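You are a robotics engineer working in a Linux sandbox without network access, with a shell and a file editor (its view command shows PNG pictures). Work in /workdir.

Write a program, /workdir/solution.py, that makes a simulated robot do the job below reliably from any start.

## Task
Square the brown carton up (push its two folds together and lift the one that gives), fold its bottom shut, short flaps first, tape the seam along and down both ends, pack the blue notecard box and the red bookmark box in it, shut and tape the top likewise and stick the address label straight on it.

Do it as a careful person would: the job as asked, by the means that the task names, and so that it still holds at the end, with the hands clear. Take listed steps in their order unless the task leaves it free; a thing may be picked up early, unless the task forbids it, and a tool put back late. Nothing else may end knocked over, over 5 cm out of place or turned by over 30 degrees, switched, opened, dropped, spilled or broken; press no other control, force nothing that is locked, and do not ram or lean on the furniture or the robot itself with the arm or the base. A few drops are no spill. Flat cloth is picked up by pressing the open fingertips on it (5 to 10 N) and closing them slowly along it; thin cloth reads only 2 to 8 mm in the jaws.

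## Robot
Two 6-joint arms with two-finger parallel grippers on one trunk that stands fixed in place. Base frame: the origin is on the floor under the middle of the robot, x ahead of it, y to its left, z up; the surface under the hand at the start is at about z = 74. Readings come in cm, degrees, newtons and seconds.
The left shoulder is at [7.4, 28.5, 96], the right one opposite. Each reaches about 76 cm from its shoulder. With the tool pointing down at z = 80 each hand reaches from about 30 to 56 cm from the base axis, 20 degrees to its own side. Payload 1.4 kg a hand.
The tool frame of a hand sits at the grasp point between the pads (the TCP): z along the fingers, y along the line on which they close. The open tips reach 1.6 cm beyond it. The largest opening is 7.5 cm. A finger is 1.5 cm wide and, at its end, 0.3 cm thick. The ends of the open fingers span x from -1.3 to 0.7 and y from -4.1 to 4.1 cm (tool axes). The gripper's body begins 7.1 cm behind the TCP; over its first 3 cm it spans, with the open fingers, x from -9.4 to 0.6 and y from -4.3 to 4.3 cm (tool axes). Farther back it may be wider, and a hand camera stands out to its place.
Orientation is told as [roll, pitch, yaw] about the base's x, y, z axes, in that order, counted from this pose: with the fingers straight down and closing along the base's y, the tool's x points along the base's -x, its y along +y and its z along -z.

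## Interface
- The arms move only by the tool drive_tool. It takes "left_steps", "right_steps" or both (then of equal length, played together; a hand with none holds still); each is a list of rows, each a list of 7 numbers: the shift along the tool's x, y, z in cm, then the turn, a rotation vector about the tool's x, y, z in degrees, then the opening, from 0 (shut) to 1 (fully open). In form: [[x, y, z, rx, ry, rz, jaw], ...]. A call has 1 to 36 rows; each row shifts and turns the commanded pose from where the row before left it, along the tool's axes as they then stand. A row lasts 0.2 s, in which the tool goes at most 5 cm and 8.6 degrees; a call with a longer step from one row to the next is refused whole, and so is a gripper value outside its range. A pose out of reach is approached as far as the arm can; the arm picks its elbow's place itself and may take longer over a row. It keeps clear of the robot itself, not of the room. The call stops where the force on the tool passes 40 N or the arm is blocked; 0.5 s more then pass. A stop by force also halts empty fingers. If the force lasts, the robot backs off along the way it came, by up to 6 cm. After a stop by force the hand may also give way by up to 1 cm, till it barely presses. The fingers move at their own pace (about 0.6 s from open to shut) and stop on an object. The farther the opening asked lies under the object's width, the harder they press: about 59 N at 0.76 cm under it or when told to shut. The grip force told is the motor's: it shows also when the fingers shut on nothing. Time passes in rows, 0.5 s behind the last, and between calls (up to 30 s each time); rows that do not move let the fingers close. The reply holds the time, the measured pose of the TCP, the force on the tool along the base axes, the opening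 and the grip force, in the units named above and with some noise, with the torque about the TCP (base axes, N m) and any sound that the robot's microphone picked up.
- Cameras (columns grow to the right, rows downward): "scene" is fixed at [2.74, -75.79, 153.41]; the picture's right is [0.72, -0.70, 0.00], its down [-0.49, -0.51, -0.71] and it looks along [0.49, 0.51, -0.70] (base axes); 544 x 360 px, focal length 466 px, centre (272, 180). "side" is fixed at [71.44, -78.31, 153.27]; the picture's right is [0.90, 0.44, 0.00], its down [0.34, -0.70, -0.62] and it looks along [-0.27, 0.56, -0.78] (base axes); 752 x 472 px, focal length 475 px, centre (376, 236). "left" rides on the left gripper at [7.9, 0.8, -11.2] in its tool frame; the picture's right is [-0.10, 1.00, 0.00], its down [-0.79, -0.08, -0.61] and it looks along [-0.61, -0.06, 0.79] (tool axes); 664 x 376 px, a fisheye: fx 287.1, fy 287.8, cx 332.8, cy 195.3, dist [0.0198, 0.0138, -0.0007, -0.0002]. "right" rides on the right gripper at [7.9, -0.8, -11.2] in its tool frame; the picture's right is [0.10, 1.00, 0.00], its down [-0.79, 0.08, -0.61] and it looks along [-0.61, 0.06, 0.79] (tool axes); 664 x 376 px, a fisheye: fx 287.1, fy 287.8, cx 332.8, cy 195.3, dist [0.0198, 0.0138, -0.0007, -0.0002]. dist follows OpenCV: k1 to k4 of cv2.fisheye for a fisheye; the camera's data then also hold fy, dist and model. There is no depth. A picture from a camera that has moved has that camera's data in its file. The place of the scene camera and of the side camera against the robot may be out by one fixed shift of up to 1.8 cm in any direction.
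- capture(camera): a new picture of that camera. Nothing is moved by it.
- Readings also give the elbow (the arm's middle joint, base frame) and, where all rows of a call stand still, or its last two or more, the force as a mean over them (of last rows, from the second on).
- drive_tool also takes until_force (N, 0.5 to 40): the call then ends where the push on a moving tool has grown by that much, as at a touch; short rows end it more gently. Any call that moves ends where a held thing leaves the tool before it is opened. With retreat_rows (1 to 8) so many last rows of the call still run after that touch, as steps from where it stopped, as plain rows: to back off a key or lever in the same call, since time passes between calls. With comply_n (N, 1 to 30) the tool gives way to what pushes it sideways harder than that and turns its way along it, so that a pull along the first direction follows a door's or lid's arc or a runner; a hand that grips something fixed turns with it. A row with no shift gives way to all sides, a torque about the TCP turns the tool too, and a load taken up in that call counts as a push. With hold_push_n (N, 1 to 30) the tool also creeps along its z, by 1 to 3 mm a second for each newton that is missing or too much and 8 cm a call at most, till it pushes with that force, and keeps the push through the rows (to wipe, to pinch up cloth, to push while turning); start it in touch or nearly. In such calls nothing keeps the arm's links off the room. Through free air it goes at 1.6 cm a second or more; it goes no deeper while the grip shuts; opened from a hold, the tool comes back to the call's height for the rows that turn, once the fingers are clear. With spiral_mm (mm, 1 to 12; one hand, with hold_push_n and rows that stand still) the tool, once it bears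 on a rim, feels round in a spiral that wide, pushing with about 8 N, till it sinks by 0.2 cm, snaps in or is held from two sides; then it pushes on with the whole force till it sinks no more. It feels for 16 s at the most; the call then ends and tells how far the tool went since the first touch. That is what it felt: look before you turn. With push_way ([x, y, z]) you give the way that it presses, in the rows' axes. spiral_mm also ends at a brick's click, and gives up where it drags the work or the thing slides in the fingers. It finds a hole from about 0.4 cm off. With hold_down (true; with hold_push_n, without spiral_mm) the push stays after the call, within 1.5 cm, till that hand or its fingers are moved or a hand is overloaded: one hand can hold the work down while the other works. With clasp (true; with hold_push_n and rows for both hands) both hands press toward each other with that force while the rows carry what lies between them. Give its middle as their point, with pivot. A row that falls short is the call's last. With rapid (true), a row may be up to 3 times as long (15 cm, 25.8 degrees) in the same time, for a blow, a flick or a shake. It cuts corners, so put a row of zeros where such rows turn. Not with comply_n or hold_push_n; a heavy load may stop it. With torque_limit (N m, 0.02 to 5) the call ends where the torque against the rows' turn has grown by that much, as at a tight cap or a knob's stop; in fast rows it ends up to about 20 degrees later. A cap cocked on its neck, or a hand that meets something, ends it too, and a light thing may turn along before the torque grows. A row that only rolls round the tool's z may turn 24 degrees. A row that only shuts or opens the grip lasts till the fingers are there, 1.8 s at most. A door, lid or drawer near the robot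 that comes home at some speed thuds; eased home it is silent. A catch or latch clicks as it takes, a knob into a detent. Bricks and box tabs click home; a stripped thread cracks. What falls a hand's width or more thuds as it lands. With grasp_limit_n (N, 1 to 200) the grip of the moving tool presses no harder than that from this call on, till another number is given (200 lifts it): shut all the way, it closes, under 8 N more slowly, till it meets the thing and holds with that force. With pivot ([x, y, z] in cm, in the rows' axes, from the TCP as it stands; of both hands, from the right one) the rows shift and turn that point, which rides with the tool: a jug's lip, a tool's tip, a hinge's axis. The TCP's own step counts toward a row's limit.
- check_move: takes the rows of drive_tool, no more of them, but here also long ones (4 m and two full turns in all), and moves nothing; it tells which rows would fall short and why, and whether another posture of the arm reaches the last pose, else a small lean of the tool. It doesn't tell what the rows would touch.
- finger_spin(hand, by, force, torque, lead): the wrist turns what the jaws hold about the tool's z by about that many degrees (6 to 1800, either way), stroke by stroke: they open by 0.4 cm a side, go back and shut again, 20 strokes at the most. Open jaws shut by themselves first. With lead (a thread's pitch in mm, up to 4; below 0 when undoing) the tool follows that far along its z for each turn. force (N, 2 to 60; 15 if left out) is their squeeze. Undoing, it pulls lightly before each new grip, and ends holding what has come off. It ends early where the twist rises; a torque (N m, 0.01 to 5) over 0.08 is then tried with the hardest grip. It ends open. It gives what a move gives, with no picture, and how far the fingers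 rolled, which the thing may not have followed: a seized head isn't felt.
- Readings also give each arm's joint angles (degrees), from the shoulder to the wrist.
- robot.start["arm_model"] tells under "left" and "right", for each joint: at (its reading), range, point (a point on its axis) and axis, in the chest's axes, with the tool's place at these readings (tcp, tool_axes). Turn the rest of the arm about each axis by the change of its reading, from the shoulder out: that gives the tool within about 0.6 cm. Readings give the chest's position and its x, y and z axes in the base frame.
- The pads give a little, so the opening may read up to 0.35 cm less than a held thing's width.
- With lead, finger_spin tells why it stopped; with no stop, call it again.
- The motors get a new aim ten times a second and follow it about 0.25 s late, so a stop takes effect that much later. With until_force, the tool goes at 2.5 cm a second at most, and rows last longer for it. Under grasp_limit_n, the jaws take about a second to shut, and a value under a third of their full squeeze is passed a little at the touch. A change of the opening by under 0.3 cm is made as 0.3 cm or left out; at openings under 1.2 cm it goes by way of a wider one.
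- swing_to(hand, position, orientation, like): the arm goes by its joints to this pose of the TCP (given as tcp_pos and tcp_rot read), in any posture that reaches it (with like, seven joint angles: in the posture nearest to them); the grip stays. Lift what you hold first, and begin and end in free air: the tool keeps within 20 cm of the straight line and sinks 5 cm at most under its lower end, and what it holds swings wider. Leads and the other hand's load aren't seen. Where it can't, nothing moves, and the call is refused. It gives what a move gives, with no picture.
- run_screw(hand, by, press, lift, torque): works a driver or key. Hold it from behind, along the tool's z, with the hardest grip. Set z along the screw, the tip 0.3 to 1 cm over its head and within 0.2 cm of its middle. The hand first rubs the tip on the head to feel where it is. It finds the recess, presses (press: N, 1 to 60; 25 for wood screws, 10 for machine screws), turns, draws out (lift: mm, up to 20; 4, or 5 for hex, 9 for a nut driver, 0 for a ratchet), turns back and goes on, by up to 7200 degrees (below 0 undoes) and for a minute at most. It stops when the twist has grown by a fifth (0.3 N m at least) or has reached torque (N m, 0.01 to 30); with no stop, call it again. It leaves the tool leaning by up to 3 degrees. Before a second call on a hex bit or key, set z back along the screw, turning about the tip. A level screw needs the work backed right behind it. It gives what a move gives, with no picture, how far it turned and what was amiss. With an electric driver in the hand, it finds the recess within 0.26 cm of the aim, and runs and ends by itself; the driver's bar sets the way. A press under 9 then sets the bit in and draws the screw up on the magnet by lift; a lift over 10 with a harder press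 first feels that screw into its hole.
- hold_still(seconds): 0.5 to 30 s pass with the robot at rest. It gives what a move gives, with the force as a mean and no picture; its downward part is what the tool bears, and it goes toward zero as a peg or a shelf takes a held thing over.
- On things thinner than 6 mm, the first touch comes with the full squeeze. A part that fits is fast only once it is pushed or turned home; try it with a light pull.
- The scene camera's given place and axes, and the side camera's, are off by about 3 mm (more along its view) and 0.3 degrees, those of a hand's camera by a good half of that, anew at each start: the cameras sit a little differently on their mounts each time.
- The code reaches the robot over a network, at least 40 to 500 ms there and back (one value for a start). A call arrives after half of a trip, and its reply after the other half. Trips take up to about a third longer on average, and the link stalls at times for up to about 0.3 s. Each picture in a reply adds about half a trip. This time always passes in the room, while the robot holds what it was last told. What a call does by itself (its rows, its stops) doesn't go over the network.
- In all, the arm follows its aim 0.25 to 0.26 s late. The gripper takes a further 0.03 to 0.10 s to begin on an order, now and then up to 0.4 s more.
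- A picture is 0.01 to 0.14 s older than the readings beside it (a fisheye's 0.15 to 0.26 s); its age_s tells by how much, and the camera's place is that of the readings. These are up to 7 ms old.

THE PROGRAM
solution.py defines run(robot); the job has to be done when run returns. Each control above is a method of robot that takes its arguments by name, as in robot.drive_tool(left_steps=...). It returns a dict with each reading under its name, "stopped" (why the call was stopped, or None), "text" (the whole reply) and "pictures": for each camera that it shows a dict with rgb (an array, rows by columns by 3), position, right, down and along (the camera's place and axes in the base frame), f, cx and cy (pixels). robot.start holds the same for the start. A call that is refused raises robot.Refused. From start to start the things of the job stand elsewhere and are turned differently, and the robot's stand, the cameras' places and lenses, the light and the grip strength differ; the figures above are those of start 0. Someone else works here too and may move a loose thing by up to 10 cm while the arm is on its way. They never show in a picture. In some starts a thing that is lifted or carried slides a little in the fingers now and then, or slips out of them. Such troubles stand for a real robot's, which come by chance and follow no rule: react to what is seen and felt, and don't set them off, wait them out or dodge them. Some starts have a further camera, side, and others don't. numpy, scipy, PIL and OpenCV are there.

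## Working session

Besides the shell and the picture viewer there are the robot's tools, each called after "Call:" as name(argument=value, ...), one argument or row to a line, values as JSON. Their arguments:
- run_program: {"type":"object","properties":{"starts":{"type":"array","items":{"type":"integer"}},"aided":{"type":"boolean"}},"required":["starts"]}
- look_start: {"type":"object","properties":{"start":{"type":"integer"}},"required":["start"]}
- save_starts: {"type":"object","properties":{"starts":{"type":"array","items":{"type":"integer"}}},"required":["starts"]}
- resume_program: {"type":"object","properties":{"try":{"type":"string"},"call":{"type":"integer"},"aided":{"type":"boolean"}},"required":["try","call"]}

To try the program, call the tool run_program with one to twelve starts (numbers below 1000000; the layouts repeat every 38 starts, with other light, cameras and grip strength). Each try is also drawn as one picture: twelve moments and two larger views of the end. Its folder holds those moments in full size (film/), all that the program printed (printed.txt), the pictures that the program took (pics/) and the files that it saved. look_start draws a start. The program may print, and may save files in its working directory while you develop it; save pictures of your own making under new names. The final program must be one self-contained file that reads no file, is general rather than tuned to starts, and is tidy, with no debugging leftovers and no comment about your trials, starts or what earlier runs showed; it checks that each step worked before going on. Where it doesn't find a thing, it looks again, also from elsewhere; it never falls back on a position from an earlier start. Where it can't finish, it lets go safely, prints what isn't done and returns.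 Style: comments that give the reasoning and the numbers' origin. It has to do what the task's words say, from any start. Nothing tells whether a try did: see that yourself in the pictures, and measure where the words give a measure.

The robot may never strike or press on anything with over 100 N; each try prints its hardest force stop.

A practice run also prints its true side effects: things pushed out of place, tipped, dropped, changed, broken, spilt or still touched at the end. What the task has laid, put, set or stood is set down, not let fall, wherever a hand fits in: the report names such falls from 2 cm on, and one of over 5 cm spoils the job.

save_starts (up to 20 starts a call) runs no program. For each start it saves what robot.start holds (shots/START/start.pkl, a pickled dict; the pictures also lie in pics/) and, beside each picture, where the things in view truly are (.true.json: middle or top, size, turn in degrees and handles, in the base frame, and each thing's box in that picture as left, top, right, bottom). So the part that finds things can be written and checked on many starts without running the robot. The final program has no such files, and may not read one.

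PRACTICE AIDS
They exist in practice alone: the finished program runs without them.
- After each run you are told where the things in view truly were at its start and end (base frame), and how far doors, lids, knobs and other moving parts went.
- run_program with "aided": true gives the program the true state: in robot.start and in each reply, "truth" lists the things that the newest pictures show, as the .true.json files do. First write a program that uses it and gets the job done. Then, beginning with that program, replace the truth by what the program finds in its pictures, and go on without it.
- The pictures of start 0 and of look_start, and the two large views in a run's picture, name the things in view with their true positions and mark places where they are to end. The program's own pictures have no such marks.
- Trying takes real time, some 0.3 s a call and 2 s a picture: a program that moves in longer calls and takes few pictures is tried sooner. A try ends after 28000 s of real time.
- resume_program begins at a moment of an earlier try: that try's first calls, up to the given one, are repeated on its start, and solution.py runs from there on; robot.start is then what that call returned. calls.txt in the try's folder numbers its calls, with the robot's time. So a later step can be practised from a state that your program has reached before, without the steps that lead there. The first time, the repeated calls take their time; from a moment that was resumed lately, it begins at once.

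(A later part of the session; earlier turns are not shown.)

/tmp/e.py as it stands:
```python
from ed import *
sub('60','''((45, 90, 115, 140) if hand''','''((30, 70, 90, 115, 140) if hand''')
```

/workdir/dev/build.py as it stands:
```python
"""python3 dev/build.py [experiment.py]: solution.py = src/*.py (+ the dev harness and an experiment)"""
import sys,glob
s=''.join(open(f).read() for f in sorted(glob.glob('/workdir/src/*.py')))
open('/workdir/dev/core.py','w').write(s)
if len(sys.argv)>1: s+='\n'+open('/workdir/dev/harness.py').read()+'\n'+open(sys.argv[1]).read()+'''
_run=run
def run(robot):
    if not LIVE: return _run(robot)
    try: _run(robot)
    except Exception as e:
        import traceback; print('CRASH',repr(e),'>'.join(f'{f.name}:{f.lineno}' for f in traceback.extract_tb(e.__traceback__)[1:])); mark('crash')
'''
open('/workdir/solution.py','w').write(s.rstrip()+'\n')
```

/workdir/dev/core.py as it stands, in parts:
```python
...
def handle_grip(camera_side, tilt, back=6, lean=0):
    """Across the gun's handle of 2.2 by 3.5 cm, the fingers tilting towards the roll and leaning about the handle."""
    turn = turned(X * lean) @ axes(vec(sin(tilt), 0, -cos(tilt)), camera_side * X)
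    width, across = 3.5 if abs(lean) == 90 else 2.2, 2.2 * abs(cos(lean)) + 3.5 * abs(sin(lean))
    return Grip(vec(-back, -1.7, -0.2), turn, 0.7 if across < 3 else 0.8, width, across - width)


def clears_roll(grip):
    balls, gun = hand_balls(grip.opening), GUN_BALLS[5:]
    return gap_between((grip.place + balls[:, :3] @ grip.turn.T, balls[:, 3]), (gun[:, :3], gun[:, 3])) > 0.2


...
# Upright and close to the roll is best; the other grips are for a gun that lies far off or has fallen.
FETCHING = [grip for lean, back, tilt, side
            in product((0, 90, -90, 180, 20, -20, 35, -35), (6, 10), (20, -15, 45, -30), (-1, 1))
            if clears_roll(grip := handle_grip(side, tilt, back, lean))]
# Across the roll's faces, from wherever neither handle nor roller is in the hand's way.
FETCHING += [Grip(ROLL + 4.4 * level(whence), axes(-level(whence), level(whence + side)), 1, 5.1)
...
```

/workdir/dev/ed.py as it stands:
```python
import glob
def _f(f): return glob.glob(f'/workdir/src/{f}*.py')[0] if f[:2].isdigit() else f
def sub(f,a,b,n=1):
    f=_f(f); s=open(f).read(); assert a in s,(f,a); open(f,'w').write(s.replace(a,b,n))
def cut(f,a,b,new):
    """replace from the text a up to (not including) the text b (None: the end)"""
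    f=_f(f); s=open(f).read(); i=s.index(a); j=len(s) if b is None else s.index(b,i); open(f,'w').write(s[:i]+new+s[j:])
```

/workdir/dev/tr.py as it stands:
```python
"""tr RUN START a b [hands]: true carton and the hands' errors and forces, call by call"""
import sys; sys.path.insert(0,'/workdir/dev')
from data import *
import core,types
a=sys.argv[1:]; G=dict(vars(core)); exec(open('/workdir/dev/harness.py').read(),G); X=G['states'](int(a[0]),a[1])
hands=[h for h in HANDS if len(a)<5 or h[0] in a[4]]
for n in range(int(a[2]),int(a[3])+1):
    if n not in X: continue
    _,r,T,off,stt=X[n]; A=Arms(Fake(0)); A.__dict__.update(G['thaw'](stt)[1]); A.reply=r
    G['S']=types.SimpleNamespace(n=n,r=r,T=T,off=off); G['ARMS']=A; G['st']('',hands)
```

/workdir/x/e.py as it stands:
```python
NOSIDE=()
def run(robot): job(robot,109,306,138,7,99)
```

```bash
cd /workdir && PYTHONPATH=dev python3 - <<'E'
from ed import *
sub('50','''FETCHING = [grip for lean, back, tilt, side
            in product((0, 90, -90, 180, 20, -20, 35, -35), (6, 10), (20, -15, 45, -30), (-1, 1))
            if clears_roll(grip := handle_grip(side, tilt, back, lean))]
''','''FETCHING = [handle_grip(side, tilt, back, lean) for lean, back, tilt, side
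            in product((0, 90, -90, 180, 20, -20, 35, -35), (6, 10), (20, -15, 45, -30), (-1, 1))]
FETCHING = [grip for grip in FETCHING if clears_roll(grip)]
''')
E
python3 dev/build.py x/e.py; python3 dev/tr.py 109 136 596 606 | cut -c1-200; python3 dev/tr.py 109 141 139 145 | cut -c1-200
```

```text
#596  c[44.3 -17.9 79.0] hd130 dz0.00 th-90 sh88 B:90,90,90,90 T:90,90,90,90 L e[0.2 0.0 0.0] F[0.0 -0.0 -0.1] w0.0 R e[0.1 -0.0 0.4] F[0.3 0.4 -1.3] w5.3
#597  c[44.3 -17.9 79.0] hd130 dz0.00 th-90 sh88 B:90,90,90,90 T:90,90,90,90 L e[0.2 0.0 0.0] F[0.0 -0.0 -0.1] w0.0 R e[0.1 -0.0 0.4] F[0.3 0.4 -1.3] w5.3
#598  c[44.3 -17.9 79.0] hd130 dz0.00 th-90 sh88 B:90,90,90,90 T:90,90,90,90 L e[0.2 0.0 0.0] F[0.0 -0.0 -0.1] w0.0 R e[0.1 -0.0 0.4] F[0.3 0.4 -1.3] w5.3
#599  c[44.3 -17.9 79.0] hd130 dz0.00 th-90 sh88 B:90,90,90,90 T:90,90,90,90 L e[0.2 0.0 0.1] F[0.0 -0.1 -0.2] w0.0 R e[0.3 0.1 0.1] F[-0.6 -0.2 -1.6] w5.3
#600  c[44.3 -17.9 79.0] hd130 dz0.00 th-90 sh88 B:90,90,90,90 T:90,90,90,90 L e[0.1 -0.0 0.3] F[0.5 -0.1 -0.3] w3.0 R e[0.2 0.1 0.1] F[-0.6 -0.2 -1.6] w5.3
#601  c[44.3 -17.9 79.0] hd130 dz0.00 th-90 sh88 B:90,90,90,90 T:90,90,90,90 L e[0.2 -0.1 0.1] F[-1.3 0.5 0.9] w3.0 R e[0.2 0.1 0.1] F[-0.6 -0.2 -1.6] w5.3
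#602  c[44.3 -17.9 79.0] hd130 dz0.00 th-90 sh88 B:90,90,90,90 T:90,90,90,90 L e[0.1 0.1 0.3] F[1.2 -0.3 -1.0] w3.0 R e[0.2 0.1 0.1] F[-0.5 -0.2 -1.6] w5.3
#603  c[44.3 -17.9 79.0] hd130 dz0.00 th-90 sh88 B:90,90,90,90 T:90,90,90,90 L e[-0.1 -0.4 0.7] F[9.4 -1.1 -7.4] w0.0 R e[0.2 0.1 0.1] F[-0.6 -0.2 -1.6] w5.3
#604  c[44.3 -17.9 79.0] hd130 dz0.00 th-90 sh88 B:90,90,90,90 T:90,90,90,90 L e[-0.3 -0.1 -1.5] F[-8.6 1.6 6.9] w0.0 R e[-0.0 0.0 -0.0] F[0.0 0.0 0.0] w5.3
#605  c[44.3 -17.9 79.0] hd130 dz0.00 th-90 sh88 B:90,90,90,90 T:90,90,90,90 L e[0.1 0.0 -0.4] F[-0.1 0.8 0.4] w0.0 R e[-0.0 0.0 -0.0] F[0.0 0.0 0.0] w5.3
#606  c[44.3 -17.9 79.0] hd130 dz0.00 th-90 sh88 B:90,90,90,90 T:90,90,90,90 L e[0.1 0.0 -0.4] F[-0.1 0.8 0.3] w0.0 R e[-0.2 -0.2 -0.1] F[0.3 0.4 -0.1] w5.3
#139  c[33.8 -17.4 74.6] hd102 dz0.02 th0 sh2 B:0,-0,0,0 T:0,-0,0,0 L e[0.1 0.0 -0.2] F[-0.4 0.2 1.0] w0.0 R e[0.1 0.3 0.0] F[-0.2 -0.5 0.4] w0.0
#140  c[33.8 -17.4 74.6] hd102 dz0.02 th0 sh2 B:0,-0,0,0 T:0,-0,0,0 L e[0.1 0.0 -0.2] F[-0.3 0.2 1.0] w0.0 R e[0.0 0.2 0.3] F[-0.1 0.1 -1.1] w1.0
#141  c[33.8 -17.4 74.6] hd102 dz0.02 th0 sh2 B:0,-0,0,0 T:0,-0,0,0 L e[0.1 -0.1 -0.1] F[-0.1 0.6 0.8] w0.0 R e[0.0 0.2 0.3] F[-0.2 0.1 -1.2] w1.0
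#142  c[33.8 -17.4 74.6] hd102 dz0.02 th0 sh2 B:0,-0,0,0 T:0,-0,0,0 L e[-0.0 -0.0 0.6] F[0.6 -3.1 -6.3] w0.0 R e[0.3 -0.0 0.4] F[-0.3 0.6 -3.8] w1.0
#143  c[33.7 -17.4 74.6] hd102 dz0.02 th0 sh2 B:0,-0,0,0 T:0,-0,0,0 L e[-0.1 0.6 0.1] F[2.3 -15.8 -6.6] w0.0 R e[0.5 -0.3 0.1] F[-2.0 12.3 -2.8] w0.9
#144  c[33.1 -13.7 78.2] hd101 dz0.24 th0 sh92 B:0,-0,0,0 T:0,-0,0,0 L e[-0.0 0.5 0.0] F[0.6 -5.3 -5.6] w0.0 R e[0.0 -0.1 -0.2] F[0.1 1.1 -5.0] w1.0
#145  c[33.1 -13.4 78.0] hd101 dz0.22 th0 sh96 B:0,-0,0,0 T:0,-0,0,0 L e[-0.4 0.2 -0.6] F[0.1 2.0 3.7] w0.0 R e[0.0 -0.1 -0.3] F[0.2 1.0 -6.0] w1.0
```

Call:
resume_program(
  try="109_start138",
  call=306,
  aided=true,
)

```text
start 138: the program ran to its end; ended at 1945 s after 482 calls; force stops 0; side effects: none; picture: runs/110_start138/film.png
truly, at the start (base frame, cm): brown carton middle [52.9, -19.2, 74.2], turned -117.0 degrees; blue notecard box middle [45.2, 3.4, 75.6], turned -96.0 degrees; brown carton inside top [49.1, -17.2, 81.6], turned -117.0 degrees; red bookmark box middle [50.1, 14.2, 75.3], turned -59.0 degrees; address label middle [63.3, 8.1, 81.5], turned -117.0 degrees; brown carton back bottom flap middle [38.7, -28.2, 75.1], turned to 0.0 degrees (shut 90.0, open 0.0); brown carton right bottom flap middle [37.5, -31.2, 74.4], turned to -0.0 degrees (shut 90.0, open 0.0); brown carton front bottom flap middle [45.3, -15.3, 74.2], turned to 0.0 degrees (shut 90.0, open 0.0); brown carton left bottom flap middle [47.2, -12.5, 74.8], turned to 0.0 degrees (shut 90.0, open 0.0); brown carton back wall middle [46.3, -32.0, 75.1], turned to 178.0 degrees (shut 90.0, open 0.0); brown carton right wall middle [44.8, -35.0, 74.4], turned to 2.0 degrees (shut 90.0, open 0.0); brown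 carton left wall middle [54.4, -16.3, 74.8], turned to 2.0 degrees (shut 90.0, open 0.0); brown carton back top flap middle [53.8, -35.9, 75.1], turned to 0.0 degrees (shut 90.0, open 0.0); brown carton right top flap middle [52.0, -38.7, 74.4], turned to -0.0 degrees (shut 90.0, open 0.0); brown carton front top flap middle [60.4, -23.0, 74.2], turned to 0.0 degrees (shut 90.0, open 0.0); brown carton left top flap middle [61.6, -20.0, 74.8], turned to 0.0 degrees (shut 90.0, open 0.0)
truly, at the end (base frame, cm): brown carton middle [52.0, -11.1, 79.0], turned -49.0 degrees; address label middle [43.5, -18.5, 84.0], turned -139.0 degrees; brown carton back wall middle [41.1, -21.1, 79.0], turned to 91.7 degrees (shut 90.0, open 0.0); brown carton back top flap middle [43.8, -18.7, 83.8], turned to 90.3 degrees (shut 90.0, open 0.0); brown carton left top flap middle [42.0, -10.7, 83.4], turned to 89.9 degrees (shut 90.0, open 0.0); brown carton right top flap middle [51.0, -21.4, 83.4], turned to 89.9 degrees (shut 90.0, open 0.0); brown carton left wall middle [39.5, -8.0, 79.0], turned to 88.3 degrees (shut 90.0, open 0.0); brown carton front top flap middle [49.2, -13.5, 83.8], turned to 90.2 degrees (shut 90.0, open 0.0); brown carton right wall middle [53.5, -24.2, 79.0], turned to 88.3 degrees (shut 90.0, open 0.0)
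truly, parts that move: brown carton back bottom flap turns from 90 (shut) to 0 (open) degrees: 0 at the start, -13.1 to 90.3 on the way, 90 at the end; brown carton right bottom flap turns from 90 (shut) to 0 (open) degrees: -0 at the start, -1 to 145.1 on the way, 89.7 at the end; brown carton front bottom flap turns from 90 (shut) to 0 (open) degrees: 0 at the start, -0.9 to 90.3 on the way, 90 at the end; brown carton left bottom flap turns from 90 (shut) to 0 (open) degrees: 0 at the start, -18.4 to 141.7 on the way, 89.7 at the end; brown carton back wall turns from 90 (shut) to 0 (open) degrees: 178 at the start, 77.8 to 178 on the way, 91.7 at the end; brown carton right wall turns from 90 (shut) to 0 (open) degrees: 2 at the start, 2 to 102.2 on the way, 88.3 at the end; brown carton left wall turns from 90 (shut) to 0 (open) degrees: 2 at the start, 2 to 102.2 on the way, 88.3 at the end; brown carton back top flap turns from 90 (shut) to 0 (open) degrees: 0 at the start, -0.4 to 90.3 on the way, 90.3 at the end
```

```bash
cd /workdir && ./lg 110 | cut -c1-170; cat src/80_label.py
```

```text
--- 110_start138
Trying again: there is no room to move the tape gun
 #368 seen [43.3 -14.0 86.2] hd133 c93 [90 90 90 90] m0.97 | [43.4 -13.8 86.1] hd133 sh88 B:89,89,53,53 T:0,-0,-0,2
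 #456 seen [43.4 -13.9 86.2] hd133 c92 [90 90 90 90] m1.00 | [43.4 -13.9 86.1] hd133 sh88 T:0,-0,1,1
 =7@465
 #478 seen [44.7 -14.3 86.2] hd106 c93 [90 90 90 90] m0.99 | [44.8 -14.2 86.1] hd106 sh88 T:0,-0,1,1
 #494 seen [47.5 -14.0 81.2] hd105 c94 [90 90 90 90] m0.95 | [47.5 -14.0 81.6] hd106 sh88 T:0,-0,1,1
 =8@494
 #512 seen [38.7 -3.9 79.0] hd88 c88 [0 0 0 0] m0.99 | [38.6 -3.9 79.0] hd88 sh88 T:-0,-0,-3,1
 =9@512 =10@533 =11@554
 #599 seen [46.2 -15.9 79.0] hd131 c89 [78 79 -1 -2] m0.93 | [46.2 -15.9 79.0] hd130 sh88 T:80,77,-0,1
 =12@599
 #630 seen [45.8 -16.0 79.0] hd131 c89 [86 90 46 48] m0.95 | [45.8 -16.0 79.0] hd131 sh88 T:88,88,48,48
 =13@630
 #702 seen [45.8 -16.1 79.0] hd130 c89 [90 90 90 90] m1.00 | [45.8 -16.0 79.0] hd131 sh88 T:90,90,90,90
 =14@712 =15@733 =16@749 =17@767
 #776 seen [45.8 -15.9 79.0] hd131 c88 [90 90 90 90] m0.98 | [45.8 -16.0 79.0] hd131 sh88 T:90,90,90,90
 =18@782
> label [0.1 3.8 5.0] turn0.2 tilt0 z[83.9, 84.0]


# ---------------------------------------------------------------- the label

# The label sticks 2.3 cm out of its feeder; the fingertips take this much of that.
BITE = 1.4
# Ways to pinch it: how steeply the fingers come down, their slant in its plane, and the roll.
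AT_LABEL = list(product((35, 45), (-25, 0, -50, -70, 25), (90, -90)))
# As the leaflet shows it: the label's middle lies this far from the seam, on the near flap.
BESIDE_SEAM = 3.5


def label_from(end, towards, pitch):
    """The label with its held end at a point, running towards a heading and dipping by the pitch."""
    turn = turned(Z * (towards - 90)) @ turned(-X * pitch)
    return replace(LABEL, place=end + turn[:, 1] * LABEL.size[1] / 2, turn=turn)


def held_end(label):
    return label.place - label.turn[:, 1] * LABEL.size[1] / 2


def label_grip(style):
    turn = pointing(90 + style[1], 90, style[2])
    return Grip((BITE - LABEL.size[1] / 2) * Y - turn @ TIP, turn, 0.4, 0)


def peeling(label, style):
    """Aims for: before the label and astride it; pinching it and peeling it up off the feeder.

    Its first 3.2 cm bend up into line with the fingers, so the hand rises as they shut.
    """
    grip, pitch, towards = label_grip(style), style[0], wrap(label.yaw + 90, 180)
    end = label.place - LABEL.size[1] / 2 * level(towards)
    steps = ((BITE * sin(pitch), 0), (3.2 * sin(pitch), 3.2 - 3.2 * cos(pitch)), (4, 0.8), (7, 2), (12, 2))
    astride, *lifted = (grip.aim(label_from(end + up * Z + ahead * level(towards), towards, pitch))
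                        for up, ahead in steps)
    astride.jaw = grip.opening
    return [astride.shifted(-4 * level(towards + style[1])), astride], lifted


def sticking(carton, grip, up, jaw=0):
    """The label's held end that far over its place. The label slopes, so its far end lands 0.7 cm short."""
    end = top_of(carton) + carton.turn @ vec(LABEL.size[1] / 2 - 0.7, BESIDE_SEAM, up)
    return grip.aim(label_from(end, carton.yaw + 180, 35), jaw)


def dabbing(carton, slant, along, across=0.0, force=0.0, up=0.0):
    """The right fingertips, 3 cm apart, on the label."""
    point = top_of(carton) + carton.turn @ vec(along, BESIDE_SEAM + across, up)
    return tips_at(point, pointing(carton.yaw + slant, 30), 0.4, -force * Z)


def label_style(work):
    """The best ways for the left hand to take the label and the right one to press it on, and the room left."""
    carton, label = work.carton, work.things[LABEL.name]

    def rate(choice):
        style, slant = choice
        yield work.ease(work.things[FEEDER.name], label, left=chain(*peeling(label, style)))
        yield work.ease(carton, left=[sticking(carton, label_grip(style), up) for up in (12, 2)],
                        right=dabbing(carton, slant, -3))

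    return roomiest(product(AT_LABEL, (-20, -40)), rate)


def label_in_hand(work, grip):
    """The grip as the other hand's camera shows it, for the label may have turned between the pads."""
    tool = work.arms.measured("left")
    held = grip.held(LABEL, tool)

    def slid(change):
        # Its own weight bends it down by 7.5 degrees.
        turn = held.turn @ turned(Z * change[2]) @ turned(-X * 7.5)
        return replace(held, place=held_end(held) + held.turn @ (*change[:2], 0) + turn[:, 1] * LABEL.size[1] / 2, turn=turn)

    # The fixed cameras are calibrated on the table; this high above it they can be 2 cm out.
    views = work.look_at("right", held.place, 25, facing=held.turn[:, 2])
    found = work.fit(held, views, slid, (0.4, 0.4, 3))
    if not found:
        views += work.picture(*work.eyes.fixed)
        check(not work.fit(work.things[LABEL.name], views), "the fingers have missed the label")
        return grip
    turn = axes(held.turn[:, 2], found.turn[:, 0])
    return grip.showing(replace(held, place=held_end(found) + turn[:, 1] * LABEL.size[1] / 2, turn=turn), tool)


def within_reach(work, grip):
    """The grip, allowing for a little twist of the label where the wrist would else be at its limit."""
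    def twisted(angle):
        turn = turned(Y * angle)
        return replace(grip, place=turn @ grip.place, turn=turn @ grip.turn)

    return choose("bring the label down", map(twisted, (0, 3, -3, 6, -6, 10, -10)),
                  lambda one: slack(work.arms.joints("left", [sticking(work.carton, one, up) for up in (3, 2)])).min() - 1,
                  ample=3)


def clear_feeder(work):
    """Drag the carton, where needed, to where the label can be taken and brought to it."""
    def rate(goal):
        yield work.over_table(goal.box().corners()) + 2
        yield work.passage(sliding(work.carton, goal))
        yield label_style(work.supposing(goal))[1]

    for enough in (0.8, 0.4, 0):
        if (now := label_style(work)[1]) > enough:
            return
        spots = product(work.edge + np.arange(8, 28, 3), range(-34, -8, 4), (work.carton.yaw, 115, 100))
        goal, room = best_place(work.carton, spots, rate)
        if room > now + 0.4:
            attempt(work, drag, goal)
            work.inspect()


def stick_label(work):
    arms = work.arms
    label = work.things[LABEL.name]
    work.note(feeder_under(work.find(label, work.look_at("left", label.place, 25) + work.picture(*work.eyes.fixed))))
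    clear_feeder(work)
    carton, ((style, slant), room) = work.carton, label_style(work)
    check(room > NO_ROOM, "there is no room to take the label")
    (before, astride), (pinched, *lifted) = peeling(work.things[LABEL.name], style)
    work.rest("right")
    work.travel(left=before)
    arms.move(step=1, left=astride)
    arms.move(step=0.4, left=pinched)
    arms.move(step=1, left=lifted)
    # It hangs 7 cm below the fingers and its glue must touch nothing on the way.
    grip = label_grip(style)
    arms.load["left"] = replace(grip.load(LABEL), weight=0)
    carry(work, "left", LABEL.name, [lifted[-1].towards(sticking(carton, grip, 14), k) for k in np.linspace(0, 1, 12)])
    arms.load["left"] = Load()
    grip = within_reach(work, label_in_hand(work, grip))
    # The far end lands first and is pressed on; the held end then slides off the lower finger.
    arms.move(step=1, left=sticking(carton, grip, 3))
    work.travel(LABEL.name, right=dabbing(carton, slant, -3, up=5))
    arms.move(step=1, right=[dabbing(carton, slant, -3, force=force) for force in (0, 6)])
    arms.move(step=1, left=sticking(carton, grip, 2))
    arms.grip("left", 0.25)
    arms.move(step=1, left=sticking(carton, grip, 3.2, 0.25).shifted(4 * level(carton.yaw)))
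    del work.things[LABEL.name]


def press_label(work):
    """The pads grip so well that a wipe would drag the carton along, so the label is dabbed down."""
    arms, carton, spots = work.arms, work.carton, np.linspace(-3.8, 3.8, 6)
    work.rest("left")
    arms.move(step=1, right=replace(arms.aim["right"], force=np.zeros(3)).shifted(3 * Z))
    slant = choose("press the label on", (-20, -40, -60, -80),
                   lambda slant: work.ease(carton, right=[dabbing(carton, slant, along) for along in spots]))
    work.travel(right=dabbing(carton, slant, spots[0], up=3))
    for along in spots:
        arms.move(step=1, right=[dabbing(carton, slant, along, up=1.5), dabbing(carton, slant, along, force=6)])
        arms.move(step=1, right=dabbing(carton, slant, along, up=1.5))
    arms.move(right=dabbing(carton, slant, spots[-1], up=6))


def check_label(work):
    carton = work.inspect()
    wanted = label_from(top_of(carton) + carton.turn @ vec(LABEL.size[1] / 2, BESIDE_SEAM, 0), carton.yaw + 180, 0)
    found = work.fit(wanted, work.look_at("right", wanted.place, 22) + work.picture(*work.eyes.fixed))
    check(found and alike(found, wanted, 2, 5), "the label is not seen to lie straight on the carton")
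```

```bash
cd /workdir && python3 dev/build.py && wc -l solution.py && python3 -c "import ast;ast.parse(open('solution.py').read())" && grep -n "open(\|pickle\|truth" solution.py | head; cp -r src /tmp/src_run111
```

```text
2906 solution.py
```

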